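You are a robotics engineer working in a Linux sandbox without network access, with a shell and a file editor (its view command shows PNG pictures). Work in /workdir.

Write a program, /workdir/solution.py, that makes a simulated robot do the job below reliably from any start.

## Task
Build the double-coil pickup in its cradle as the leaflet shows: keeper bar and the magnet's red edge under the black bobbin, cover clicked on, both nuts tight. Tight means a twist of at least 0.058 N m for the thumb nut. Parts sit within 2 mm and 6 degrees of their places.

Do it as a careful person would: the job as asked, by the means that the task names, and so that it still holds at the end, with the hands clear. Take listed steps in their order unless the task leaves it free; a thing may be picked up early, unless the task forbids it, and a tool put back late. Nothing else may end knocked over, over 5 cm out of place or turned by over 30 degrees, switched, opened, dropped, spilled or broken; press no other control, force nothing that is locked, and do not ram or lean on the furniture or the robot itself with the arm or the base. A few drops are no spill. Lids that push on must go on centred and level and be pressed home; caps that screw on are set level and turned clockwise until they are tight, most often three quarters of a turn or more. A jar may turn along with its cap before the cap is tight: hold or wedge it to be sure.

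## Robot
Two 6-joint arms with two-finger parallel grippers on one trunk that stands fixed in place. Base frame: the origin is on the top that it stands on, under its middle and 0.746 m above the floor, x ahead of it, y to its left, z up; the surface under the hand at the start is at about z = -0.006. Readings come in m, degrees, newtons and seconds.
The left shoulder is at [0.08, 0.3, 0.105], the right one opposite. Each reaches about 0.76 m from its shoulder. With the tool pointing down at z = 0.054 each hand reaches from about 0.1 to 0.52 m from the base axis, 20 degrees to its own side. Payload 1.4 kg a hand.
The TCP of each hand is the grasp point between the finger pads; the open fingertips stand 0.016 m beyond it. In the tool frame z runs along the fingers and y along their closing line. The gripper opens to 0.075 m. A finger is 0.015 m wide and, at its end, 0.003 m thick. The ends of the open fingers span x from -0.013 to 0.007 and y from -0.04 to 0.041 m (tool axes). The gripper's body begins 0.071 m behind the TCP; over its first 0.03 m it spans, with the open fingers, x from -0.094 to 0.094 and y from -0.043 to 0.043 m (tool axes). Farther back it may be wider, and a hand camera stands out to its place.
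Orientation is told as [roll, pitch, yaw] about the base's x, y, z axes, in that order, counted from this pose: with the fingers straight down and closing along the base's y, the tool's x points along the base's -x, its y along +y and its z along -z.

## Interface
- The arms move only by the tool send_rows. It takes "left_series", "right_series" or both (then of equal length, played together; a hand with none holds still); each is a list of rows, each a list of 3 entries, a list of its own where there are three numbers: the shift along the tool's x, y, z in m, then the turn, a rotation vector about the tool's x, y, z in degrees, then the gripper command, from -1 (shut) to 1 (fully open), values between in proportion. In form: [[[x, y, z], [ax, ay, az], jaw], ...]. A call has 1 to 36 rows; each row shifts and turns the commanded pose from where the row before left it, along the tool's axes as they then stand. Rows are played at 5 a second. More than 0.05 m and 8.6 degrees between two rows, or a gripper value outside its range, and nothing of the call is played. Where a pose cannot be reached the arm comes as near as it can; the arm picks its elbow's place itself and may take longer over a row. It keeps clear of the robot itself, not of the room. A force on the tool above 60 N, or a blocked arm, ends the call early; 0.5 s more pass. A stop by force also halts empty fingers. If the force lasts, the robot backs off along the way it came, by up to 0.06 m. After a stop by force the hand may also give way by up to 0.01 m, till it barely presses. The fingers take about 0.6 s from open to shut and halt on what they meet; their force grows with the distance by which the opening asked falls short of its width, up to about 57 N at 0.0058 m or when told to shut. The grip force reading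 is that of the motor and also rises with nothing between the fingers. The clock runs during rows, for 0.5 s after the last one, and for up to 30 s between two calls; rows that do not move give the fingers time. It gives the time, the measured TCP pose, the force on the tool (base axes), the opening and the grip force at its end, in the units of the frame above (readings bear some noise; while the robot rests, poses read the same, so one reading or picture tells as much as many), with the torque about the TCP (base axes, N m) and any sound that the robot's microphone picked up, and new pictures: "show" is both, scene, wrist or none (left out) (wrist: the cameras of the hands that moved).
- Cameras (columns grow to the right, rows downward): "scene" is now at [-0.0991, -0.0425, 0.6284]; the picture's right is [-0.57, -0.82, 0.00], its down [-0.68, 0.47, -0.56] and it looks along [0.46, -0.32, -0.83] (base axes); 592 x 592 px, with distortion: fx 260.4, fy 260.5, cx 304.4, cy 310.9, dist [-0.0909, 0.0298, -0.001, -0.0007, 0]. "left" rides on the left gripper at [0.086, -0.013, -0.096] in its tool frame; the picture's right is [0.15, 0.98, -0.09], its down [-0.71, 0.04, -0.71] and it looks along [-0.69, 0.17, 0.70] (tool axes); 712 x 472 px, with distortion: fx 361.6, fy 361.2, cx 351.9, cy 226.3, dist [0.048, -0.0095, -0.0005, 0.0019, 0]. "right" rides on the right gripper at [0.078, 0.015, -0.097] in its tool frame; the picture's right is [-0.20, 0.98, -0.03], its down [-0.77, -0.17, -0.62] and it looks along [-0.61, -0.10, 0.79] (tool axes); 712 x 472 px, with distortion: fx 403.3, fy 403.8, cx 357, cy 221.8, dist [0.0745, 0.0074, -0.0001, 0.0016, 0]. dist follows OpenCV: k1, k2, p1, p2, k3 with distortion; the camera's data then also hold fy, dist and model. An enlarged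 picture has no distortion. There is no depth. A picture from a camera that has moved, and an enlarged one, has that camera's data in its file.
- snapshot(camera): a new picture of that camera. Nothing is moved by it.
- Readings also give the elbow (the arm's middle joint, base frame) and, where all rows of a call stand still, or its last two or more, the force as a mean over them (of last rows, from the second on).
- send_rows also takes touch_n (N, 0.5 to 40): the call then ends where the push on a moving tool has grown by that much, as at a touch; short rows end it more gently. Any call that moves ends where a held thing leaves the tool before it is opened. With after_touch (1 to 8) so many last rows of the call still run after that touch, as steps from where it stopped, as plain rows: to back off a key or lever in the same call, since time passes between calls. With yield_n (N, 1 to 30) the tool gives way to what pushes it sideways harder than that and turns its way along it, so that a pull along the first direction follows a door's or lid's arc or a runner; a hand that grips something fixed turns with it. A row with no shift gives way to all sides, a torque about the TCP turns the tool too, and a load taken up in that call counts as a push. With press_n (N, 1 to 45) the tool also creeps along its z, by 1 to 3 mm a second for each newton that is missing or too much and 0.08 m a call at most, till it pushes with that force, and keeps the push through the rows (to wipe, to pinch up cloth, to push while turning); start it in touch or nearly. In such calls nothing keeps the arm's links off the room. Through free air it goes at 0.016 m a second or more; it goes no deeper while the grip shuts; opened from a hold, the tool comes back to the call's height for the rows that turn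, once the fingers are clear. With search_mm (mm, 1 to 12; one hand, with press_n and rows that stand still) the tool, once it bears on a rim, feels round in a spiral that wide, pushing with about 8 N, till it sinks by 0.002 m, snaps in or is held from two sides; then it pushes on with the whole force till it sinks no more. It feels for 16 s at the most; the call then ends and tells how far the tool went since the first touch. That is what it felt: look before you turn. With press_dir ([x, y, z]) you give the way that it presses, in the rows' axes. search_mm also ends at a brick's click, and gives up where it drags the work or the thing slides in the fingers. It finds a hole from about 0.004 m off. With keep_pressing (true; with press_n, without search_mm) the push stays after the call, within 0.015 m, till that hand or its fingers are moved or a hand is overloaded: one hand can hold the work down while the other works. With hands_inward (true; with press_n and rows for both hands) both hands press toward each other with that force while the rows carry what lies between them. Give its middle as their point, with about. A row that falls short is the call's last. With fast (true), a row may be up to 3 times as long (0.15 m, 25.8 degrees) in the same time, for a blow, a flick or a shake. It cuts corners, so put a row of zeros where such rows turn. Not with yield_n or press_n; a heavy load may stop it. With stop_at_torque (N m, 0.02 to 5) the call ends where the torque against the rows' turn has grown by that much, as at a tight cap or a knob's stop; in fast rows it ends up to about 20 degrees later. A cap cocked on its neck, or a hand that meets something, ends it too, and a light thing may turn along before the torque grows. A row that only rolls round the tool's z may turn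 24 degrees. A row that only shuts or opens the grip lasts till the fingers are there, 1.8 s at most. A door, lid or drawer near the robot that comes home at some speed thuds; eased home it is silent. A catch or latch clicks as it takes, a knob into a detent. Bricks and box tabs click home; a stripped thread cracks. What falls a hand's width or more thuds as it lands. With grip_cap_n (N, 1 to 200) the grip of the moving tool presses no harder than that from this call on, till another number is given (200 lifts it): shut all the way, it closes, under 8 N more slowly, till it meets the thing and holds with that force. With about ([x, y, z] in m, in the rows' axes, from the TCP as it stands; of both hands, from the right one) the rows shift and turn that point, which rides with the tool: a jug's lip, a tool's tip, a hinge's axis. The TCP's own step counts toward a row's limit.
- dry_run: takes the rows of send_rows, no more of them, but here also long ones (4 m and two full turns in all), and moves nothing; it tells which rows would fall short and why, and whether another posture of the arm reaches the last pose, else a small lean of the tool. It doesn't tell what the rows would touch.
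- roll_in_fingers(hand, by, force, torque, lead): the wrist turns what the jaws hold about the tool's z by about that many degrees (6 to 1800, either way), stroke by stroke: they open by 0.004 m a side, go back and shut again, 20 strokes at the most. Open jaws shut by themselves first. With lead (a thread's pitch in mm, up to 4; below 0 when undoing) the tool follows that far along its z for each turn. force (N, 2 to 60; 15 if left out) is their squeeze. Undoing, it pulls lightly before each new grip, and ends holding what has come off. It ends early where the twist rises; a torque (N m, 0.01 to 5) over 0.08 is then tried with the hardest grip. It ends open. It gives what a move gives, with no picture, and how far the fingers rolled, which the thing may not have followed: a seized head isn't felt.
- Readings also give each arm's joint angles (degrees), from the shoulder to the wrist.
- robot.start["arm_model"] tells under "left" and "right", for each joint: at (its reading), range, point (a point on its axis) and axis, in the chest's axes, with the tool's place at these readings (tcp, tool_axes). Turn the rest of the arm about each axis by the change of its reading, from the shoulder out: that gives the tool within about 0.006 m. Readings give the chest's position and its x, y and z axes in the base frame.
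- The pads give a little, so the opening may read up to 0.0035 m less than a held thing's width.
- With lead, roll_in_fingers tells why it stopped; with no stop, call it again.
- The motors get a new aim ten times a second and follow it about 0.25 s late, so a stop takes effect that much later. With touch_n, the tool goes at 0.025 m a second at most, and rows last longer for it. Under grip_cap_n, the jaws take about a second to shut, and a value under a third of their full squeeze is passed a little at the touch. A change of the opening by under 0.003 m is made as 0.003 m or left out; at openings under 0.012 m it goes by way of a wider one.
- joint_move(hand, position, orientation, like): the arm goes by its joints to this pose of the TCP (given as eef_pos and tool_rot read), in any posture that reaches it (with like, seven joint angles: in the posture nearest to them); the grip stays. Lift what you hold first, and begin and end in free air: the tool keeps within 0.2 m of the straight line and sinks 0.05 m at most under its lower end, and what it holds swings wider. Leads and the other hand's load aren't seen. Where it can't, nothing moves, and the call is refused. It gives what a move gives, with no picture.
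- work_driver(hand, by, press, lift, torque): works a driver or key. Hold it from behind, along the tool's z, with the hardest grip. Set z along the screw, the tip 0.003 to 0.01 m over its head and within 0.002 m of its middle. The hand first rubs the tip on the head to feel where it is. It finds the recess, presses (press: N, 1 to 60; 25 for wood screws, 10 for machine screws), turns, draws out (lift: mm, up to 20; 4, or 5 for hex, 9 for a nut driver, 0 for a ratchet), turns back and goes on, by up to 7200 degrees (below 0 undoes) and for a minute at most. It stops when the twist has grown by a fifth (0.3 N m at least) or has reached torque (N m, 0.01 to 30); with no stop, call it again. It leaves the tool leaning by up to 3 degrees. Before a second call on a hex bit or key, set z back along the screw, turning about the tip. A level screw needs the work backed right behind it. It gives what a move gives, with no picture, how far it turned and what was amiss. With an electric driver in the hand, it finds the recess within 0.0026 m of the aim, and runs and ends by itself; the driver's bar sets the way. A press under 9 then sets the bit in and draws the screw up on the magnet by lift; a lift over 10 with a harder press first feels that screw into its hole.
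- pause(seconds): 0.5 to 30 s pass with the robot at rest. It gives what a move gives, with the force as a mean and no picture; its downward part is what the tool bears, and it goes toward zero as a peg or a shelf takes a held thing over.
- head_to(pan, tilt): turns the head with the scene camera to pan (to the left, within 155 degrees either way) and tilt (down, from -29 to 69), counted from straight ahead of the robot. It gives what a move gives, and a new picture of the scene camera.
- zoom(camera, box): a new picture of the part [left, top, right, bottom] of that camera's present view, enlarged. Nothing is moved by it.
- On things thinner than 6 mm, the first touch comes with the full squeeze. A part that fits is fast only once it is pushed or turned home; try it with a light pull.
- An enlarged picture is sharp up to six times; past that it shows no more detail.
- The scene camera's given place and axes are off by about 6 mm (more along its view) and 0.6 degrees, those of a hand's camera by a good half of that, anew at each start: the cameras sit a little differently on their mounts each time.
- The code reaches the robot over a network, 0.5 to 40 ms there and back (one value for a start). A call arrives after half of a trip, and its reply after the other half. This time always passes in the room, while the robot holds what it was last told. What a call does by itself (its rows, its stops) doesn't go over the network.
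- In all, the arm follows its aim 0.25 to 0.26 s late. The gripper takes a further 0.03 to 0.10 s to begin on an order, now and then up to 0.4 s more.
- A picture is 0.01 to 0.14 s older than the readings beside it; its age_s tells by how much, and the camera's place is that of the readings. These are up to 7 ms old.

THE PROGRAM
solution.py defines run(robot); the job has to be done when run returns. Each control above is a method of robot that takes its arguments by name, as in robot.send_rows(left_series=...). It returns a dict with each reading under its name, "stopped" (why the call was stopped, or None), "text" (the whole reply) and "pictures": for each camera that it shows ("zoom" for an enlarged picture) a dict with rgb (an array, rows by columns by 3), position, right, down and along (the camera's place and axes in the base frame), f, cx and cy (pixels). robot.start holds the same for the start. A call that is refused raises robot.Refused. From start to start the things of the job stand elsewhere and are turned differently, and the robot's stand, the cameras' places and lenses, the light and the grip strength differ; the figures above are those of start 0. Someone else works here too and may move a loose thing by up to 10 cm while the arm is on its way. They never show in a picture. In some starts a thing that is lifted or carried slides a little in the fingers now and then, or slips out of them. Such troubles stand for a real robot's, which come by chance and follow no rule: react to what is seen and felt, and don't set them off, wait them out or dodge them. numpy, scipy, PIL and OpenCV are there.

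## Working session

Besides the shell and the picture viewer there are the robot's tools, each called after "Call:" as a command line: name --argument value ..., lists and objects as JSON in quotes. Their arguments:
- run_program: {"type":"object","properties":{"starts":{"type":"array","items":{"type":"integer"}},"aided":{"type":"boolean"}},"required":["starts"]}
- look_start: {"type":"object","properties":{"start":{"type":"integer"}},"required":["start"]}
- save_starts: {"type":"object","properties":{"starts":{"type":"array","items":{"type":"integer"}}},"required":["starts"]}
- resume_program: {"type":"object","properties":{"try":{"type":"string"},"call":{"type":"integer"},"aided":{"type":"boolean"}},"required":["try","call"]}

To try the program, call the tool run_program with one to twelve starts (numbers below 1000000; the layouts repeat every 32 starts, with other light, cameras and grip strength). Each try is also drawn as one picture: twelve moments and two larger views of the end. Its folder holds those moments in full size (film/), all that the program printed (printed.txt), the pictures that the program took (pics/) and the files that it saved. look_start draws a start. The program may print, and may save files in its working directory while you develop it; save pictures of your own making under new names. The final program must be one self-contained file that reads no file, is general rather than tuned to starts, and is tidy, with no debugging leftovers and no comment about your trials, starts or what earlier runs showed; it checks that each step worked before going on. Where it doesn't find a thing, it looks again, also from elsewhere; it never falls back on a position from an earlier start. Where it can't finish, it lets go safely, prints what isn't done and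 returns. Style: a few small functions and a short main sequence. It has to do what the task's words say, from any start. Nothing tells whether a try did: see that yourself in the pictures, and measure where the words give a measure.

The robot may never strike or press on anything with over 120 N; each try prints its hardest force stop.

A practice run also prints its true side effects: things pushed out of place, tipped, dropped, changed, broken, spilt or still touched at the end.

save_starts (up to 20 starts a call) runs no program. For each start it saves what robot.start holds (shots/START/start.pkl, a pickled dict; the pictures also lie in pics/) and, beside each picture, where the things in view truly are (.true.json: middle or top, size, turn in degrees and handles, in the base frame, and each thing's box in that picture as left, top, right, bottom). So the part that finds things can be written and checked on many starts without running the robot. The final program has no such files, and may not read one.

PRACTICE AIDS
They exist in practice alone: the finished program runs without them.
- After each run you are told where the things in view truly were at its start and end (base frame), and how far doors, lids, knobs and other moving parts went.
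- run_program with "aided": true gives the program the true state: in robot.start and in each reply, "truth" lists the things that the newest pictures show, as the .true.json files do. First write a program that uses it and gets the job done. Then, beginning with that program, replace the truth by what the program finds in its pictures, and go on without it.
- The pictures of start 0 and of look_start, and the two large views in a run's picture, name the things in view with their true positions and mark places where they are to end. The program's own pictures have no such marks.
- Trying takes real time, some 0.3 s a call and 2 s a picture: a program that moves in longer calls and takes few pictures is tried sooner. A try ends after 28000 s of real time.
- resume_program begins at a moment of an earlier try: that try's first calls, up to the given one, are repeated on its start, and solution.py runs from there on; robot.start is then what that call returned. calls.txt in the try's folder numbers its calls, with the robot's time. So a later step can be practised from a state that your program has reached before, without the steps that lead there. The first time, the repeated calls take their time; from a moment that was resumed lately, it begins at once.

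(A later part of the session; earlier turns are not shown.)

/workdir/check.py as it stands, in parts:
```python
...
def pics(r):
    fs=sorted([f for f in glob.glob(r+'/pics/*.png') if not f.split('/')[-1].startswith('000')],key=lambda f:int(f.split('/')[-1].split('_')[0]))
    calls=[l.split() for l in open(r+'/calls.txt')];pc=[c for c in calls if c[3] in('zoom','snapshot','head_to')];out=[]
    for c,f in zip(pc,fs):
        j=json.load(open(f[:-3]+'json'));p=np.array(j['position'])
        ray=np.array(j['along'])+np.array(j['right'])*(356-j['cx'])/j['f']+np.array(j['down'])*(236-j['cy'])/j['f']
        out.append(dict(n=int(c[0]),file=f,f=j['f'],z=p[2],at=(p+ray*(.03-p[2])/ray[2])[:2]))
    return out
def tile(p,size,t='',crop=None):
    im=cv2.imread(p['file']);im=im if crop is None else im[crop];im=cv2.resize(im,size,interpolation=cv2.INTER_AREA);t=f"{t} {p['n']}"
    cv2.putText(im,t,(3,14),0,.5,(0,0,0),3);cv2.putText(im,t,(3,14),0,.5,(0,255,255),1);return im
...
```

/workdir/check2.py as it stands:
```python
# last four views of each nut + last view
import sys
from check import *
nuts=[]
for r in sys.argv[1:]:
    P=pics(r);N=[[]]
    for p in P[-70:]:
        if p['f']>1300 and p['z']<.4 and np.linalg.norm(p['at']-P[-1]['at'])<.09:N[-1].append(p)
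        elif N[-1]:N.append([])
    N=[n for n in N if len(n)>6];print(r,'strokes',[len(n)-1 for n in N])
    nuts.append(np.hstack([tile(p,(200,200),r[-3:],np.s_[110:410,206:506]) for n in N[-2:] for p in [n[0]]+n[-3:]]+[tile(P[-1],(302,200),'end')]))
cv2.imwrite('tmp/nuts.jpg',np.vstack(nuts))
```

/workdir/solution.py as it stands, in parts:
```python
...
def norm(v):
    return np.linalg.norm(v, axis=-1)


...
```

Call:
run_program --starts '[256,257,260,262,264,265,266,268,273,279,284,287]'

```text
start 256: the program ran to its end; ended at 1165 s after 671 calls; force stops 0; side effects: none; picture: runs/057_start256/film.png
truly, at the start (base frame, m): maple spacer middle [0.26, -0.263, 0.017], turned 84.0 degrees; steel keeper bar middle [0.207, -0.253, 0.017], turned 77.0 degrees; bar magnet middle [0.316, -0.271, 0.017], turned 85.0 degrees; black bobbin middle [0.173, -0.141, 0.011], turned 41.0 degrees; cream bobbin middle [0.295, -0.125, 0.014], turned 50.0 degrees; mounting ring middle [0.193, -0.524, 0.018], turned 61.0 degrees; pickup cover middle [0.314, -0.516, 0.017], turned 110.0 degrees; brass control plate middle [0.404, 0.372, 0.015], turned -98.0 degrees; double-coil pickup leaflet middle [0.505, -0.366, 0.122], turned -99.0 degrees; blue volume pot middle [0.307, 0.38, 0.028], turned -98.0 degrees; alloy jig middle [0.332, 0.194, 0.016], turned -98.0 degrees; control plate work board middle [0.332, 0.194, 0.007], turned -98.0 degrees; toggle switch middle [0.317, 0.428, 0.032], turned -98.0 degrees; pickup base plate middle [0.25, -0.39, 0.033], turned -98.0 degrees; humbucker work board middle [0.25, -0.39, 0.01], turned -98.0 degrees; control plate leaflet middle [0.583, 0.159, 0.122], turned -98.0 degrees
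truly, at the end (base frame, m): black bobbin middle [0.26, -0.391, 0.036], turned 82.0 degrees; cream bobbin middle [0.242, -0.388, 0.036], turned 82.0 degrees; mounting ring middle [0.251, -0.391, 0.038], turned -98.0 degrees; pickup cover middle [0.25, -0.39, 0.036], turned -97.0 degrees; thumb nut middle [0.256, -0.347, 0.045], turned -151.0 degrees; thumb nut middle [0.244, -0.433, 0.045], turned -171.0 degrees; blue volume pot middle [0.307, 0.38, 0.028], turned -98.0 degrees; toggle switch middle [0.317, 0.428, 0.032], turned -98.0 degrees; green tone pot middle [0.301, 0.332, 0.028], turned -98.0 degrees; brass control plate middle [0.404, 0.372, 0.015], turned -98.0 degrees; alloy jig middle [0.332, 0.194, 0.016], turned -98.0 degrees; control plate work board middle [0.332, 0.194, 0.007], turned -98.0 degrees; folded red t-shirt middle [0.05, -0.831, 0.024], turned -97.0 degrees; folded red t-shirt middle [0.068, -0.828, 0.003], turned -99.0 degrees; large ring nut middle [0.272, 0.07, 0.017], turned -98.0 degrees; small black ring nut middle [0.265, 0.022, 0.017], turned -98.0 degrees

start 257: the program ran to its end; ended at 1272 s after 710 calls; force stops 0; side effects: none; picture: runs/057_start257/film.png
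truly, at the start (base frame, m): maple spacer middle [0.177, -0.225, 0.017], turned -114.0 degrees; steel keeper bar middle [0.229, -0.234, 0.017], turned -75.0 degrees; bar magnet middle [0.287, -0.245, 0.017], turned 62.0 degrees; black bobbin middle [0.353, -0.119, 0.014], turned 69.0 degrees; cream bobbin middle [0.079, -0.101, 0.0], turned -164.0 degrees; mounting ring middle [0.145, -0.488, 0.017], turned 49.0 degrees; pickup cover middle [0.274, -0.47, 0.016], turned 178.0 degrees; thumb nut middle [0.183, -0.593, 0.02], turned 83.0 degrees; brass control plate middle [0.41, 0.395, 0.015], turned -101.0 degrees; alloy jig middle [0.326, 0.22, 0.017], turned -101.0 degrees; green tone pot middle [0.303, 0.361, 0.029], turned -101.0 degrees; control plate work board middle [0.326, 0.22, 0.008], turned -101.0 degrees; blue volume pot middle [0.313, 0.409, 0.029], turned -101.0 degrees; double-coil pickup leaflet middle [0.479, -0.473, 0.131], turned -102.0 degrees; toggle switch middle [0.326, 0.456, 0.032], turned -101.0 degrees; control plate leaflet middle [0.574, 0.17, 0.131], turned -101.0 degrees
truly, at the end (base frame, m): black bobbin middle [0.217, -0.359, 0.035], turned 78.0 degrees; cream bobbin middle [0.2, -0.355, 0.035], turned -102.0 degrees; mounting ring middle [0.209, -0.358, 0.036], turned -102.0 degrees; pickup cover middle [0.209, -0.358, 0.034], turned -102.0 degrees; thumb nut middle [0.217, -0.317, 0.044], turned -107.0 degrees; thumb nut middle [0.2, -0.398, 0.044], turned -133.0 degrees; green tone pot middle [0.303, 0.361, 0.029], turned -101.0 degrees; blue volume pot middle [0.313, 0.409, 0.029], turned -101.0 degrees; toggle switch middle [0.326, 0.456, 0.032], turned -101.0 degrees; brass control plate middle [0.41, 0.395, 0.015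], turned -101.0 degrees; alloy jig middle [0.326, 0.22, 0.017], turned -101.0 degrees; control plate work board middle [0.326, 0.22, 0.008], turned -101.0 degrees; folded red t-shirt middle [-0.018, -0.785, 0.024], turned -100.0 degrees; folded red t-shirt middle [0.0, -0.784, 0.003], turned -103.0 degrees; large ring nut middle [0.258, 0.099, 0.017], turned -101.0 degrees; small black ring nut middle [0.248, 0.051, 0.017], turned -101.0 degrees

start 260: the program ran to its end; ended at 1432 s after 801 calls; force stops 0; side effects: none; picture: runs/057_start260/film.png
truly, at the start (base frame, m): maple spacer middle [0.315, -0.024, 0.016], turned 119.0 degrees; steel keeper bar middle [0.257, -0.024, 0.016], turned -80.0 degrees; bar magnet middle [0.367, -0.025, 0.016], turned -106.0 degrees; black bobbin middle [0.414, 0.108, 0.013], turned 42.0 degrees; cream bobbin middle [0.31, 0.122, 0.013], turned -173.0 degrees; mounting ring middle [0.271, -0.296, 0.017], turned -87.0 degrees; pickup cover middle [0.404, -0.118, 0.015], turned 70.0 degrees; thumb nut middle [0.329, -0.399, 0.019], turned -114.0 degrees; thumb nut middle [0.374, -0.401, 0.019], turned 15.0 degrees; black dome knob middle [0.367, 0.27, 0.022], turned -92.0 degrees; cream dome knob middle [0.365, 0.216, 0.022], turned -92.0 degrees; large ring nut middle [0.285, 0.302, 0.016], turned -92.0 degrees; alloy jig middle [0.333, 0.436, 0.015], turned -92.0 degrees; control plate work board middle [0.333, 0.436, 0.006], turned -92.0 degrees; pickup base plate middle [0.314, -0.154, 0.032], turned -92.0 degrees; humbucker work board middle [0.314, -0.154, 0.008], turned -92.0 degrees
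truly, at the end (base frame, m): black bobbin middle [0.324, -0.154, 0.035], turned 87.0 degrees; cream bobbin middle [0.305, -0.153, 0.035], turned -93.0 degrees; mounting ring middle [0.314, -0.154, 0.037], turned 87.0 degrees; pickup cover middle [0.314, -0.154, 0.034], turned 88.0 degrees; thumb nut middle [0.316, -0.11, 0.044], turned 18.0 degrees; thumb nut middle [0.313, -0.197, 0.044], turned 115.0 degrees; alloy jig middle [0.333, 0.436, 0.015], turned -92.0 degrees; large ring nut middle [0.285, 0.302, 0.016], turned -92.0 degrees; control plate work board middle [0.333, 0.436, 0.006], turned -92.0 degrees; small black ring nut middle [0.284, 0.252, 0.016], turned -92.0 degrees; black dome knob middle [0.367, 0.27, 0.022], turned -92.0 degrees; green tone pot middle [0.286, 0.574, 0.028], turned -92.0 degrees; cream dome knob middle [0.365, 0.216, 0.022], turned -92.0 degrees; brass control plate middle [0.388, 0.627, 0.014], turned -92.0 degrees; control plate leaflet middle [0.587, 0.428, 0.116], turned -92.0 degrees; folded red t-shirt middle [0.163, -0.613, 0.022], turned -91.0 degrees

start 262: the program ran to its end; ended at 1317 s after 751 calls; force stops 0; side effects: none; picture: runs/057_start262/film.png
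truly, at the start (base frame, m): maple spacer middle [0.275, 0.025, 0.019], turned 96.0 degrees; steel keeper bar middle [0.225, 0.022, 0.019], turned 110.0 degrees; bar magnet middle [0.335, 0.028, 0.019], turned 120.0 degrees; black bobbin middle [0.332, 0.128, 0.016], turned -161.0 degrees; cream bobbin middle [0.152, 0.146, 0.012], turned -153.0 degrees; mounting ring middle [0.264, -0.263, 0.02], turned 92.0 degrees; height sleeve middle [0.253, -0.369, 0.025], turned -84.0 degrees; pickup cover middle [0.15, -0.101, 0.011], turned 22.0 degrees; thumb nut middle [0.346, -0.359, 0.022], turned -161.0 degrees; thumb nut middle [0.392, -0.354, 0.022], turned -78.0 degrees; black dome knob middle [0.295, 0.306, 0.026], turned -84.0 degrees; cream dome knob middle [0.301, 0.248, 0.026], turned -84.0 degrees; small black ring nut middle [0.209, 0.274, 0.02], turned -84.0 degrees; large ring nut middle [0.204, 0.328, 0.02], turned -84.0 degrees; small silver ring nut middle [0.215, 0.22, 0.02], turned -84.0 degrees; control plate leaflet middle [0.488, 0.504, 0.136], turned -84.0 degrees
truly, at the end (base frame, m): black bobbin middle [0.306, -0.108, 0.039], turned -85.0 degrees; cream bobbin middle [0.286, -0.11, 0.039], turned -85.0 degrees; mounting ring middle [0.297, -0.109, 0.04], turned -85.0 degrees; pickup cover middle [0.296, -0.109, 0.038], turned 96.0 degrees; thumb nut middle [0.292, -0.064, 0.048], turned 91.0 degrees; thumb nut middle [0.3, -0.153, 0.048], turned -168.0 degrees; large ring nut middle [0.204, 0.328, 0.02], turned -84.0 degrees; alloy jig middle [0.235, 0.478, 0.019], turned -84.0 degrees; black dome knob middle [0.295, 0.306, 0.026], turned -84.0 degrees; control plate work board middle [0.235, 0.478, 0.009], turned -84.0 degrees;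 small black ring nut middle [0.209, 0.274, 0.02], turned -84.0 degrees; cream dome knob middle [0.301, 0.248, 0.026], turned -84.0 degrees; small silver ring nut middle [0.215, 0.22, 0.02], turned -84.0 degrees; control plate leaflet middle [0.488, 0.504, 0.136], turned -84.0 degrees; folded red t-shirt middle [0.208, -0.585, 0.024], turned -83.0 degrees; folded red t-shirt middle [0.225, -0.578, 0.004], turned -85.0 degrees

start 264: the program ran to its end; ended at 1409 s after 810 calls; force stops 0; side effects: none; picture: runs/057_start264/film.png
truly, at the start (base frame, m): maple spacer middle [0.303, -0.022, 0.022], turned 120.0 degrees; steel keeper bar middle [0.248, -0.014, 0.022], turned -91.0 degrees; bar magnet middle [0.356, -0.018, 0.022], turned 96.0 degrees; black bobbin middle [0.283, 0.082, 0.019], turned 64.0 degrees; cream bobbin middle [0.217, 0.121, 0.019], turned 89.0 degrees; mounting ring middle [0.276, -0.289, 0.023], turned -113.0 degrees; height sleeve middle [0.292, -0.388, 0.028], turned -89.0 degrees; pickup cover middle [0.178, -0.141, 0.015], turned -6.0 degrees; thumb nut middle [0.336, -0.387, 0.025], turned 31.0 degrees; thumb nut middle [0.38, -0.387, 0.025], turned 3.0 degrees; black dome knob middle [0.342, 0.284, 0.027], turned -89.0 degrees; cream dome knob middle [0.343, 0.231, 0.027], turned -89.0 degrees; large ring nut middle [0.262, 0.311, 0.022], turned -89.0 degrees; small black ring nut middle [0.263, 0.262, 0.022], turned -89.0 degrees; small silver ring nut middle [0.263, 0.214, 0.022], turned -89.0 degrees; pickup base plate middle [0.311, -0.148, 0.038], turned -89.0 degrees
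truly, at the end (base frame, m): black bobbin middle [0.32, -0.148, 0.041], turned 90.0 degrees; cream bobbin middle [0.302, -0.148, 0.041], turned 90.0 degrees; mounting ring middle [0.311, -0.148, 0.042], turned -90.0 degrees; pickup cover middle [0.311, -0.148, 0.04], turned 91.0 degrees; thumb nut middle [0.31, -0.106, 0.05], turned 175.0 degrees; thumb nut middle [0.311, -0.191, 0.05], turned 81.0 degrees; alloy jig middle [0.302, 0.442, 0.021], turned -89.0 degrees; large ring nut middle [0.262, 0.311, 0.022], turned -89.0 degrees; control plate work board middle [0.302, 0.442, 0.012], turned -89.0 degrees; small black ring nut middle [0.263, 0.262, 0.022], turned -89.0 degrees; black dome knob middle [0.342, 0.284, 0.027], turned -89.0 degrees; small silver ring nut middle [0.263, 0.214, 0.022], turned -89.0 degrees; cream dome knob middle [0.343, 0.231, 0.027], turned -89.0 degrees; control plate leaflet middle [0.556, 0.446, 0.128], turned -89.0 degrees; folded red t-shirt middle [0.181, -0.614, 0.029], turned -88.0 degrees; folded red t-shirt middle [0.198, -0.608, 0.008], turned -91.0 degrees

start 265: the program ran to its end; ended at 1254 s after 737 calls; force stops 0; side effects: none; picture: runs/057_start265/film.png
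truly, at the start (base frame, m): maple spacer middle [0.221, -0.193, 0.02], turned 83.0 degrees; steel keeper bar middle [0.278, -0.201, 0.02], turned 89.0 degrees; bar magnet middle [0.331, -0.213, 0.02], turned -114.0 degrees; black bobbin middle [0.223, -0.086, 0.017], turned 76.0 degrees; cream bobbin middle [0.342, -0.052, 0.017], turned 81.0 degrees; mounting ring middle [0.191, -0.471, 0.021], turned -114.0 degrees; pickup cover middle [0.373, -0.364, 0.014], turned -97.0 degrees; alloy jig middle [0.355, 0.25, 0.021], turned -99.0 degrees; control plate work board middle [0.355, 0.25, 0.011], turned -99.0 degrees; green tone pot middle [0.323, 0.405, 0.034], turned -99.0 degrees; pickup base plate middle [0.261, -0.332, 0.036], turned -99.0 degrees; humbucker work board middle [0.261, -0.332, 0.012], turned -99.0 degrees; brass control plate middle [0.44, 0.448, 0.02], turned -99.0 degrees; double-coil pickup leaflet middle [0.51, -0.453, 0.12], turned -97.0 degrees; blue volume pot middle [0.332, 0.459, 0.034], turned -99.0 degrees; control plate leaflet middle [0.605, 0.21, 0.12], turned -99.0 degrees
truly, at the end (base frame, m): black bobbin middle [0.27, -0.333, 0.039], turned 81.0 degrees; cream bobbin middle [0.251, -0.33, 0.039], turned 81.0 degrees; mounting ring middle [0.261, -0.331, 0.041], turned 81.0 degrees; pickup cover middle [0.261, -0.332, 0.038], turned -98.0 degrees; thumb nut middle [0.268, -0.288, 0.048], turned -104.0 degrees; thumb nut middle [0.254, -0.375, 0.048], turned 0.0 degrees; green tone pot middle [0.323, 0.405, 0.034], turned -99.0 degrees; blue volume pot middle [0.332, 0.459, 0.034], turned -99.0 degrees; toggle switch middle [0.344, 0.512, 0.039], turned -99.0 degrees; alloy jig middle [0.355, 0.25, 0.021], turned -99.0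 degrees; control plate work board middle [0.355, 0.25, 0.011], turned -99.0 degrees; brass control plate middle [0.44, 0.448, 0.02], turned -99.0 degrees; folded red t-shirt middle [0.053, -0.769, 0.026], turned -98.0 degrees; folded red t-shirt middle [0.071, -0.766, 0.005], turned -101.0 degrees; large ring nut middle [0.285, 0.113, 0.022], turned -99.0 degrees; small black ring nut middle [0.276, 0.059, 0.022], turned -99.0 degrees

start 266: the program ran to its end; ended at 1307 s after 747 calls; force stops 0; side effects: none; picture: runs/057_start266/film.png
truly, at the start (base frame, m): maple spacer middle [0.255, -0.2, 0.019], turned 85.0 degrees; steel keeper bar middle [0.202, -0.191, 0.019], turned 90.0 degrees; bar magnet middle [0.312, -0.211, 0.019], turned 80.0 degrees; black bobbin middle [0.332, -0.087, 0.016], turned -5.0 degrees; cream bobbin middle [0.161, -0.064, 0.01], turned -51.0 degrees; mounting ring middle [0.169, -0.462, 0.02], turned 74.0 degrees; pickup cover middle [0.293, -0.412, 0.018], turned 115.0 degrees; alloy jig middle [0.339, 0.251, 0.019], turned -100.0 degrees; control plate work board middle [0.339, 0.251, 0.01], turned -100.0 degrees; double-coil pickup leaflet middle [0.52, -0.398, 0.14], turned -100.0 degrees; green tone pot middle [0.312, 0.392, 0.031], turned -100.0 degrees; brass control plate middle [0.418, 0.429, 0.017], turned -100.0 degrees; blue volume pot middle [0.321, 0.44, 0.031], turned -100.0 degrees; pickup base plate middle [0.237, -0.331, 0.035], turned -100.0 degrees; humbucker work board middle [0.237, -0.331, 0.012], turned -100.0 degrees; control plate leaflet middle [0.589, 0.207, 0.14], turned -100.0 degrees
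truly, at the end (base frame, m): black bobbin middle [0.246, -0.331, 0.038], turned 79.0 degrees; cream bobbin middle [0.228, -0.328, 0.038], turned 79.0 degrees; mounting ring middle [0.237, -0.33, 0.039], turned -101.0 degrees; pickup cover middle [0.237, -0.33, 0.037], turned -101.0 degrees; thumb nut middle [0.245, -0.288, 0.046], turned -168.0 degrees; thumb nut middle [0.229, -0.372, 0.046], turned 166.0 degrees; green tone pot middle [0.312, 0.392, 0.031], turned -100.0 degrees; blue volume pot middle [0.321, 0.44, 0.031], turned -100.0 degrees; toggle switch middle [0.332, 0.489, 0.035], turned -100.0 degrees; alloy jig middle [0.339, 0.251, 0.019], turned -100.0 degrees; control plate work board middle [0.339, 0.251, 0.01], turned -100.0 degrees; brass control plate middle [0.418, 0.429, 0.017], turned -100.0 degrees; folded red t-shirt middle [0.022, -0.764, 0.026], turned -99.0 degrees; folded red t-shirt middle [0.04, -0.762, 0.005], turned -101.0 degrees; large ring nut middle [0.274, 0.127, 0.019], turned -100.0 degrees; small black ring nut middle [0.265, 0.078, 0.019], turned -100.0 degrees

start 268: the program ran to its end; ended at 1464 s after 819 calls; force stops 0; side effects: none; picture: runs/057_start268/film.png
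truly, at the start (base frame, m): maple spacer middle [0.285, -0.217, 0.016], turned -101.0 degrees; steel keeper bar middle [0.232, -0.219, 0.016], turned -82.0 degrees; bar magnet middle [0.342, -0.214, 0.016], turned -100.0 degrees; black bobbin middle [0.512, -0.101, -0.001], turned -167.0 degrees; cream bobbin middle [0.29, -0.074, 0.013], turned 1.0 degrees; mounting ring middle [0.264, -0.487, 0.017], turned -91.0 degrees; height sleeve middle [0.249, -0.584, 0.021], turned -87.0 degrees; height sleeve middle [0.292, -0.582, 0.021], turned -87.0 degrees; pickup cover middle [0.193, -0.514, 0.009], turned 89.0 degrees; thumb nut middle [0.335, -0.579, 0.019], turned -71.0 degrees; thumb nut middle [0.379, -0.577, 0.019], turned 163.0 degrees; control plate leaflet middle [0.521, 0.259, 0.124], turned -87.0 degrees; alloy jig middle [0.268, 0.245, 0.016], turned -87.0 degrees; control plate work board middle [0.268, 0.245, 0.007], turned -87.0 degrees; brass control plate middle [0.306, 0.441, 0.015], turned -87.0 degrees; folded red t-shirt middle [0.19, -0.815, 0.023], turned -86.0 degrees
truly, at the end (base frame, m): black bobbin middle [0.309, -0.343, 0.034], turned -87.0 degrees; cream bobbin middle [0.291, -0.343, 0.034], turned 93.0 degrees; mounting ring middle [0.3, -0.344, 0.036], turned 94.0 degrees; pickup cover middle [0.3, -0.343, 0.034], turned -86.0 degrees; thumb nut middle [0.298, -0.301, 0.043], turned 125.0 degrees; thumb nut middle [0.303, -0.385, 0.043], turned 53.0 degrees; green tone pot middle [0.209, 0.379, 0.029], turned -87.0 degrees; blue volume pot middle [0.206, 0.43, 0.029], turned -87.0 degrees; brass control plate middle [0.306, 0.441, 0.015], turned -87.0 degrees; alloy jig middle [0.268, 0.245, 0.016], turned -87.0 degrees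; control plate work board middle [0.268, 0.245, 0.007], turned -87.0 degrees; control plate leaflet middle [0.521, 0.259, 0.124], turned -87.0 degrees; large ring nut middle [0.232, 0.107, 0.017], turned -87.0 degrees; black dome knob middle [0.316, 0.083, 0.022], turned -87.0 degrees; small black ring nut middle [0.235, 0.057, 0.017], turned -87.0 degrees; cream dome knob middle [0.319, 0.028, 0.022], turned -87.0 degrees

start 273: the program ran to its end; ended at 1347 s after 731 calls; force stops 0; side effects: none; picture: runs/057_start273/film.png
truly, at the start (base frame, m): maple spacer middle [0.196, -0.245, 0.024], turned 65.0 degrees; steel keeper bar middle [0.252, -0.262, 0.024], turned 83.0 degrees; bar magnet middle [0.312, -0.27, 0.024], turned -111.0 degrees; black bobbin middle [0.239, -0.158, 0.021], turned 90.0 degrees; cream bobbin middle [0.336, -0.142, 0.021], turned 73.0 degrees; mounting ring middle [0.166, -0.531, 0.025], turned 67.0 degrees; pickup cover middle [0.065, -0.534, 0.016], turned 152.0 degrees; brass control plate middle [0.42, 0.376, 0.022], turned -100.0 degrees; green tone pot middle [0.307, 0.337, 0.037], turned -100.0 degrees; blue volume pot middle [0.316, 0.388, 0.037], turned -100.0 degrees; alloy jig middle [0.336, 0.187, 0.024], turned -100.0 degrees; control plate work board middle [0.336, 0.187, 0.014], turned -100.0 degrees; toggle switch middle [0.328, 0.439, 0.041], turned -100.0 degrees; double-coil pickup leaflet middle [0.507, -0.471, 0.143], turned -106.0 degrees; pickup base plate middle [0.234, -0.394, 0.041], turned -100.0 degrees; humbucker work board middle [0.234, -0.394, 0.016], turned -100.0 degrees
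truly, at the end (base frame, m): black bobbin middle [0.245, -0.395, 0.044], turned -100.0 degrees; cream bobbin middle [0.225, -0.391, 0.044], turned -100.0 degrees; mounting ring middle [0.235, -0.393, 0.045], turned 80.0 degrees; pickup cover middle [0.235, -0.393, 0.043], turned 80.0 degrees; thumb nut middle [0.242, -0.349, 0.053], turned 104.0 degrees; thumb nut middle [0.227, -0.437, 0.053], turned 50.0 degrees; blue volume pot middle [0.316, 0.388, 0.037], turned -100.0 degrees; green tone pot middle [0.307, 0.337, 0.037], turned -100.0 degrees; toggle switch middle [0.328, 0.439, 0.041], turned -100.0 degrees; brass control plate middle [0.42, 0.376, 0.022], turned -100.0 degrees; alloy jig middle [0.336, 0.187, 0.024], turned -100.0 degrees; control plate work board middle [0.336, 0.187, 0.014], turned -100.0 degrees; folded red t-shirt middle [0.02, -0.827, 0.029], turned -99.0 degrees; folded red t-shirt middle [0.038, -0.825, 0.009], turned -101.0 degrees; large ring nut middle [0.267, 0.056, 0.024], turned -100.0 degrees; small black ring nut middle [0.258, 0.005, 0.024], turned -100.0 degrees

start 279: the program ran to its end; ended at 1266 s after 744 calls; force stops 0; side effects: none; picture: runs/057_start279/film.png
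truly, at the start (base frame, m): maple spacer middle [0.225, -0.188, 0.015], turned -85.0 degrees; steel keeper bar middle [0.278, -0.199, 0.015], turned 77.0 degrees; bar magnet middle [0.333, -0.207, 0.015], turned 83.0 degrees; black bobbin middle [0.205, -0.071, 0.013], turned -137.0 degrees; cream bobbin middle [0.352, -0.102, 0.013], turned 48.0 degrees; mounting ring middle [0.198, -0.462, 0.016], turned -87.0 degrees; pickup cover middle [0.31, -0.385, 0.015], turned 59.0 degrees; alloy jig middle [0.352, 0.257, 0.017], turned -99.0 degrees; control plate work board middle [0.352, 0.257, 0.007], turned -99.0 degrees; double-coil pickup leaflet middle [0.532, -0.335, 0.125], turned -90.0 degrees; green tone pot middle [0.321, 0.409, 0.03], turned -99.0 degrees; pickup base plate middle [0.26, -0.325, 0.031], turned -99.0 degrees; humbucker work board middle [0.26, -0.325, 0.008], turned -99.0 degrees; brass control plate middle [0.435, 0.451, 0.016], turned -99.0 degrees; blue volume pot middle [0.329, 0.462, 0.03], turned -99.0 degrees; control plate leaflet middle [0.603, 0.218, 0.125], turned -99.0 degrees
truly, at the end (base frame, m): black bobbin middle [0.269, -0.326, 0.034], turned -100.0 degrees; cream bobbin middle [0.25, -0.323, 0.034], turned 81.0 degrees; mounting ring middle [0.26, -0.325, 0.036], turned 80.0 degrees; pickup cover middle [0.26, -0.325, 0.034], turned 81.0 degrees; thumb nut middle [0.267, -0.283, 0.043], turned -5.0 degrees; thumb nut middle [0.253, -0.367, 0.043], turned 60.0 degrees; green tone pot middle [0.321, 0.409, 0.03], turned -99.0 degrees; blue volume pot middle [0.329, 0.462, 0.03], turned -99.0 degrees; toggle switch middle [0.341, 0.514, 0.034], turned -99.0 degrees; alloy jig middle [0.352, 0.257, 0.017], turned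 -99.0 degrees; control plate work board middle [0.352, 0.257, 0.007], turned -99.0 degrees; brass control plate middle [0.435, 0.451, 0.016], turned -99.0 degrees; folded red t-shirt middle [0.052, -0.762, 0.022], turned -98.0 degrees; folded red t-shirt middle [0.07, -0.76, 0.002], turned -100.0 degrees; large ring nut middle [0.284, 0.122, 0.018], turned -99.0 degrees; small black ring nut middle [0.276, 0.07, 0.018], turned -99.0 degrees

start 284: the program ran to its end; ended at 1400 s after 832 calls; force stops 0; side effects: none; picture: runs/057_start284/film.png
truly, at the start (base frame, m): maple spacer middle [0.292, 0.007, 0.019], turned 105.0 degrees; steel keeper bar middle [0.236, -0.002, 0.019], turned 91.0 degrees; bar magnet middle [0.36, 0.007, 0.019], turned -100.0 degrees; black bobbin middle [0.389, 0.081, 0.016], turned -44.0 degrees; cream bobbin middle [0.243, 0.108, 0.016], turned -90.0 degrees; mounting ring middle [0.262, -0.288, 0.02], turned 72.0 degrees; pickup cover middle [0.153, -0.05, 0.004], turned 81.0 degrees; thumb nut middle [0.335, -0.396, 0.023], turned 99.0 degrees; thumb nut middle [0.383, -0.395, 0.023], turned -134.0 degrees; black dome knob middle [0.333, 0.291, 0.023], turned -89.0 degrees; cream dome knob middle [0.335, 0.238, 0.023], turned -89.0 degrees; small black ring nut middle [0.253, 0.268, 0.018], turned -89.0 degrees; large ring nut middle [0.252, 0.318, 0.018], turned -89.0 degrees; small silver ring nut middle [0.254, 0.219, 0.018], turned -89.0 degrees; double-coil pickup leaflet middle [0.56, -0.187, 0.12], turned -94.0 degrees; pickup base plate middle [0.305, -0.137, 0.036], turned -89.0 degrees
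truly, at the end (base frame, m): black bobbin middle [0.315, -0.138, 0.04], turned 92.0 degrees; cream bobbin middle [0.294, -0.138, 0.04], turned -89.0 degrees; mounting ring middle [0.305, -0.138, 0.041], turned 91.0 degrees; pickup cover middle [0.305, -0.138, 0.039], turned 92.0 degrees; thumb nut middle [0.304, -0.092, 0.049], turned 107.0 degrees; thumb nut middle [0.306, -0.184, 0.049], turned -144.0 degrees; large ring nut middle [0.252, 0.318, 0.018], turned -89.0 degrees; alloy jig middle [0.291, 0.452, 0.017], turned -89.0 degrees; control plate work board middle [0.291, 0.452, 0.008], turned -89.0 degrees; small black ring nut middle [0.253, 0.268, 0.018], turned -89.0 degrees; black dome knob middle [0.333, 0.291, 0.023], turned -89.0 degrees; cream dome knob middle [0.335, 0.238, 0.023], turned -89.0 degrees; small silver ring nut middle [0.254, 0.219, 0.018], turned -89.0 degrees; brass control plate middle [0.335, 0.643, 0.016], turned -89.0 degrees; control plate leaflet middle [0.545, 0.458, 0.12], turned -89.0 degrees; folded red t-shirt middle [0.18, -0.604, 0.024], turned -87.0 degrees

start 287: the simulator could not run this start; take another
```

```bash
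cd /workdir; cmp solution.py tmp/final_v5.py && echo "solution = v5"; ls runs/057_start287 2>/dev/null; tail -2 runs/057_start287/calls.txt 2>/dev/null
R=$(for s in 256 257 260 262 264 265 266 268 273 279 284; do echo runs/057_start$s; done)
for d in $R; do echo $d $(cat $d/printed.txt) $(grep -v -E "send_rows|zoom" $d/calls.txt | tail -n +3); done; python3 check2.py $R
cat > check3.py <<'E'
# last view after the magnet, the second bobbin and the second sleeve
import sys
from check import *
rows=[]
for r in sys.argv[1:]:
    P=pics(r);G=[[]]
    for p in P:
        if p['z']<.4 and np.linalg.norm(p['at']-P[-1]['at'])<.072:G[-1].append(p)
        elif G[-1]:G.append([])
    G=[g for g in G if len(g)>=3 and g[-1]['n']>55 and np.median(np.diff([p['n'] for p in g]))>2.5];print(r,len(G),[g[-1]['n'] for g in G])
    rows.append(np.hstack([tile(G[k][-1],(340,225),r[-3:]) for k in(2,-7,-4)]))
if len(rows)%2:rows.append(rows[0]*0)
cv2.imwrite('tmp/check.jpg',np.vstack([np.hstack(rows[i:i+2]) for i in range(0,len(rows),2)]))
E
python3 check3.py $R
```

```text
solution = v5
runs/057_start256
runs/057_start257 312 568.1 s snapshot
runs/057_start260 284 545.2 s snapshot
runs/057_start262
runs/057_start264 176 311.1 s snapshot 185 312.5 s snapshot
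runs/057_start265
runs/057_start266
runs/057_start268
runs/057_start273 225 441.4 s snapshot
runs/057_start279 222 377.6 s snapshot
runs/057_start284
runs/057_start256 strokes [13, 14]
runs/057_start257 strokes [15, 16]
runs/057_start260 strokes [14, 13]
runs/057_start262 strokes [17, 17]
runs/057_start264 strokes [14, 14]
runs/057_start265 strokes [14, 14]
runs/057_start266 strokes [14, 14]
runs/057_start268 strokes [17, 17]
runs/057_start273 strokes [16, 16]
runs/057_start279 strokes [17, 17]
runs/057_start284 strokes [16, 17]
runs/057_start256 11 [78, 106, 132, 162, 196, 251, 297, 340, 374, 418, 670]
runs/057_start257 11 [71, 121, 145, 183, 213, 265, 310, 368, 410, 454, 709]
runs/057_start260 11 [79, 110, 212, 275, 321, 383, 437, 484, 526, 571, 800]
runs/057_start262 11 [75, 108, 177, 233, 264, 322, 364, 410, 442, 483, 750]
runs/057_start264 10 [80, 158, 236, 289, 396, 441, 482, 523, 567, 809]
runs/057_start265 11 [77, 112, 147, 188, 224, 323, 370, 415, 448, 496, 736]
runs/057_start266 11 [84, 139, 168, 208, 261, 327, 367, 412, 460, 508, 746]
runs/057_start268 11 [75, 104, 197, 252, 298, 356, 403, 449, 482, 535, 818]
runs/057_start273 11 [73, 124, 157, 192, 222, 292, 336, 381, 425, 470, 730]
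runs/057_start279 11 [74, 106, 144, 176, 215, 297, 345, 390, 421, 463, 743]
runs/057_start284 11 [79, 121, 180, 213, 262, 365, 408, 449, 478, 529, 831]
```

View /workdir/tmp/check.jpg

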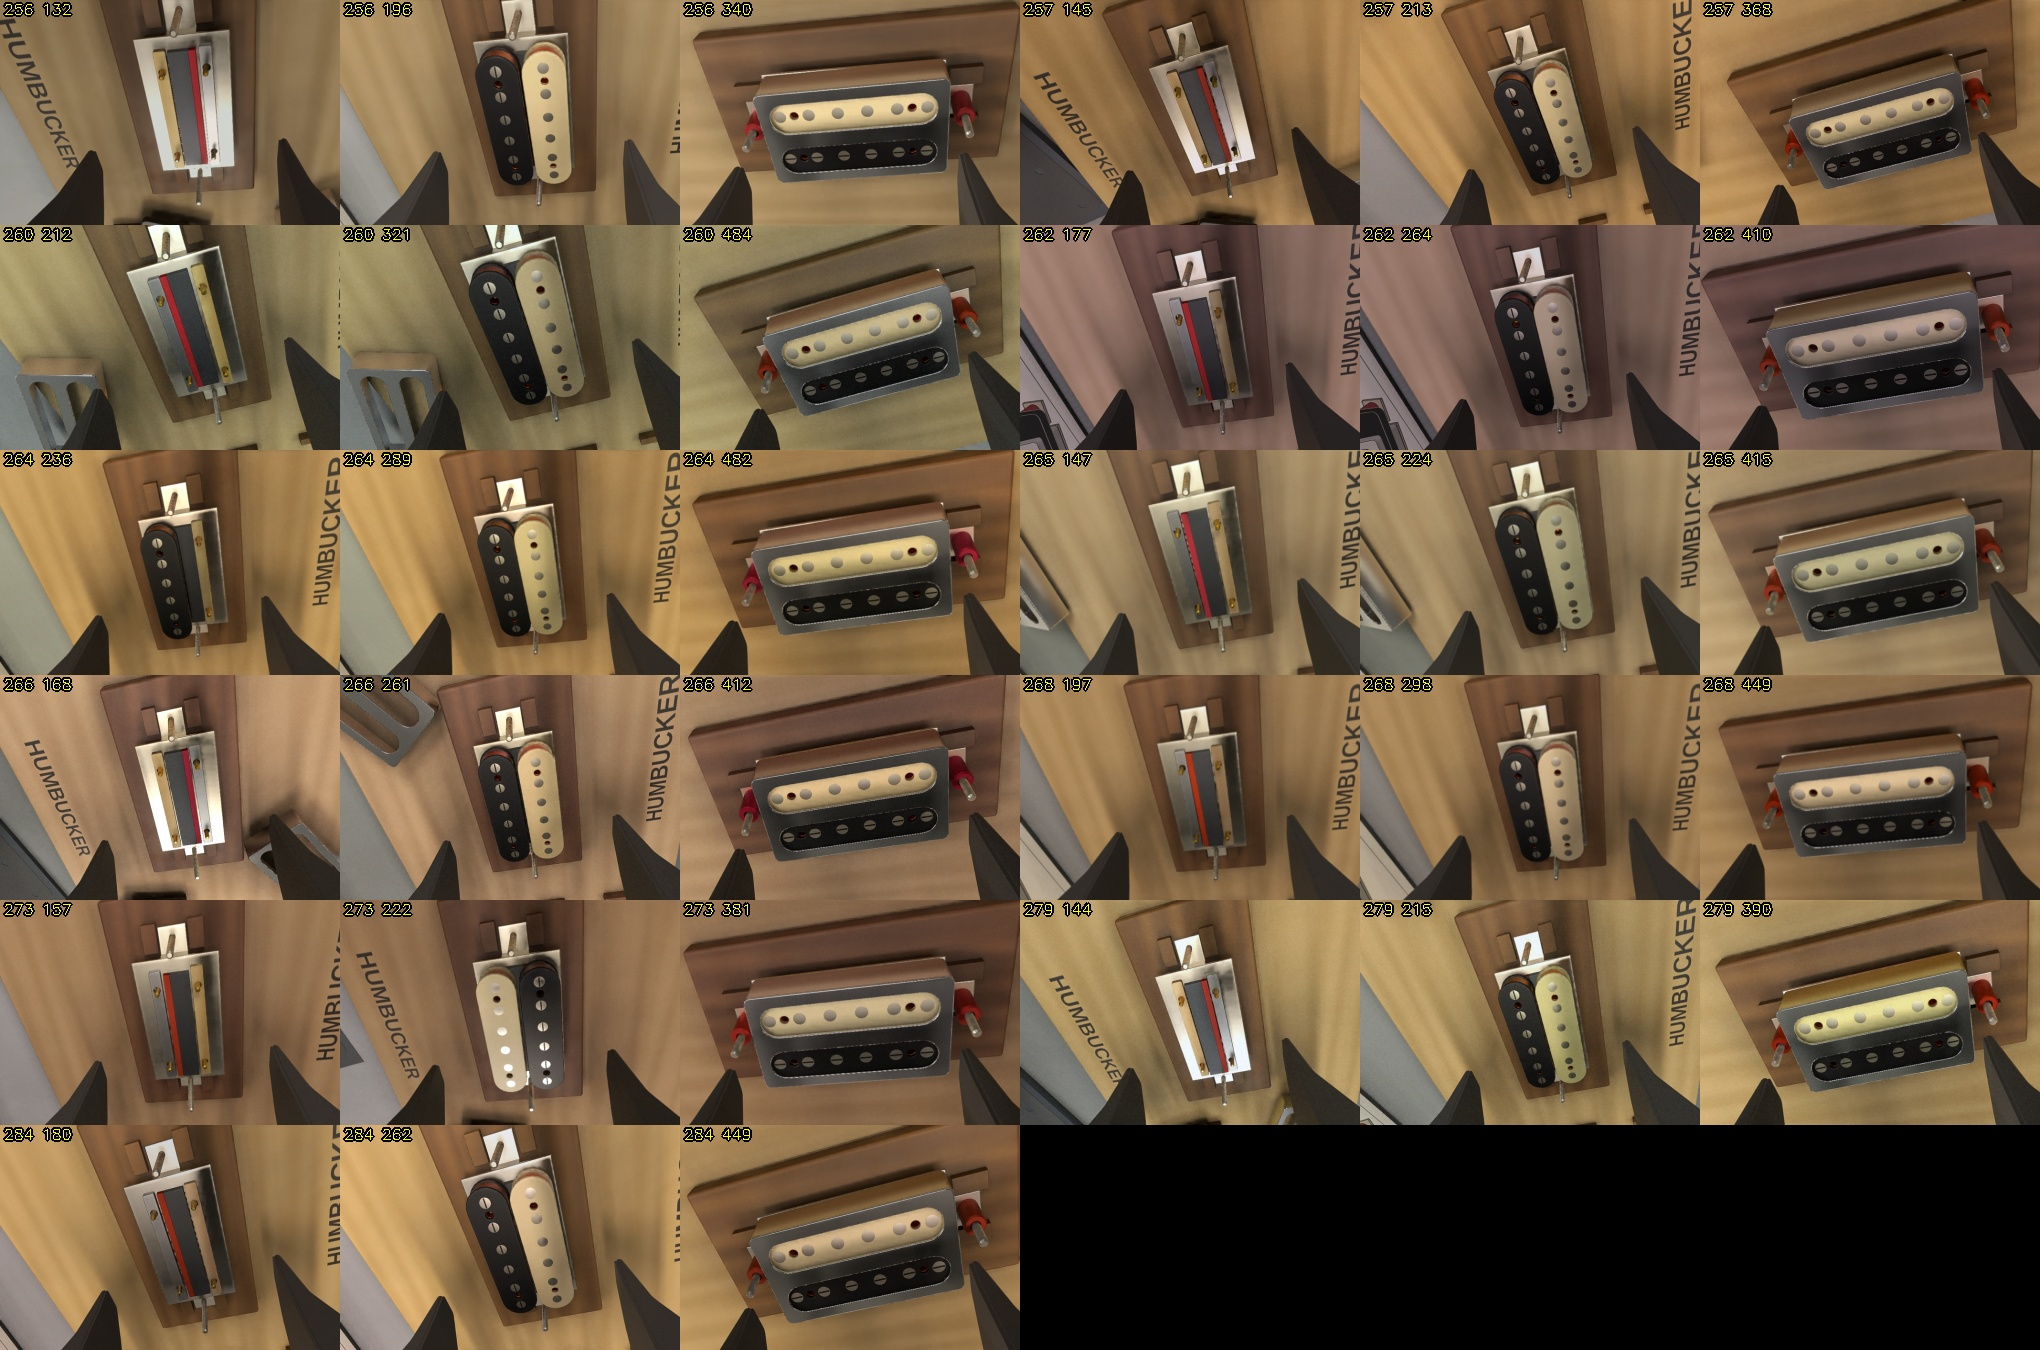

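View /workdir/tmp/nuts.jpg

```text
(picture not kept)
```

```bash
cd /workdir && ./P <<'E'
from check import *
rows=[]
for s,n in((257,312),(260,284),(264,176),(273,225),(279,222)):
    P=[p for p in pics(f'runs/057_start{s}') if p['z']<.4];k=sum(p['n']<n for p in P)
    rows.append(np.hstack([tile(p,(270,180),str(s)) for p in P[k-3:k+3]]))
for s,a,b in((260,110,212),(268,104,197)):
    P=[p for p in pics(f'runs/057_start{s}') if a<p['n']<=b];print(s,[p['n'] for p in P])
    rows.append(np.hstack([tile(P[int(i)],(270,180),str(s)) for i in np.linspace(0,len(P)-2,6)]))
cv2.imwrite('tmp/m.jpg',np.vstack(rows))
E
cmp solution.py tmp/final_v5.py && echo "solution = v5"; grep -nE "DBG|truth|open\(|pickle|#D" solution.py; grep -n "print(" solution.py; sed -n 1,22p solution.py
```

```text
260 [113, 115, 127, 140, 143, 148, 153, 157, 173, 194, 212]
268 [107, 109, 120, 127, 141, 150, 156, 166, 177, 181, 197]
solution = v5
1653:        print(f"Stopped: {trouble}. Not done:", ", ".join(f"{step.__name__} the {part.name}" for step, part in to_do))
"""Builds the double-coil pickup in its cradle. Lengths are in mm, angles in degrees.

Every thing is known by a model of its edges. Fitting the models to the pictures tells where the
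parts lie, how they sit in the fingers and where the hand truly is over the cradle.
"""
import copy
from collections import Counter, defaultdict
from contextlib import suppress
from dataclasses import dataclass, replace
from itertools import product
from typing import Callable

import cv2
import numpy as np
from scipy.optimize import least_squares
from scipy.spatial import ConvexHull
from scipy.spatial.transform import Rotation

RANDOM = np.random.default_rng(0)


class Trouble(Exception):
```

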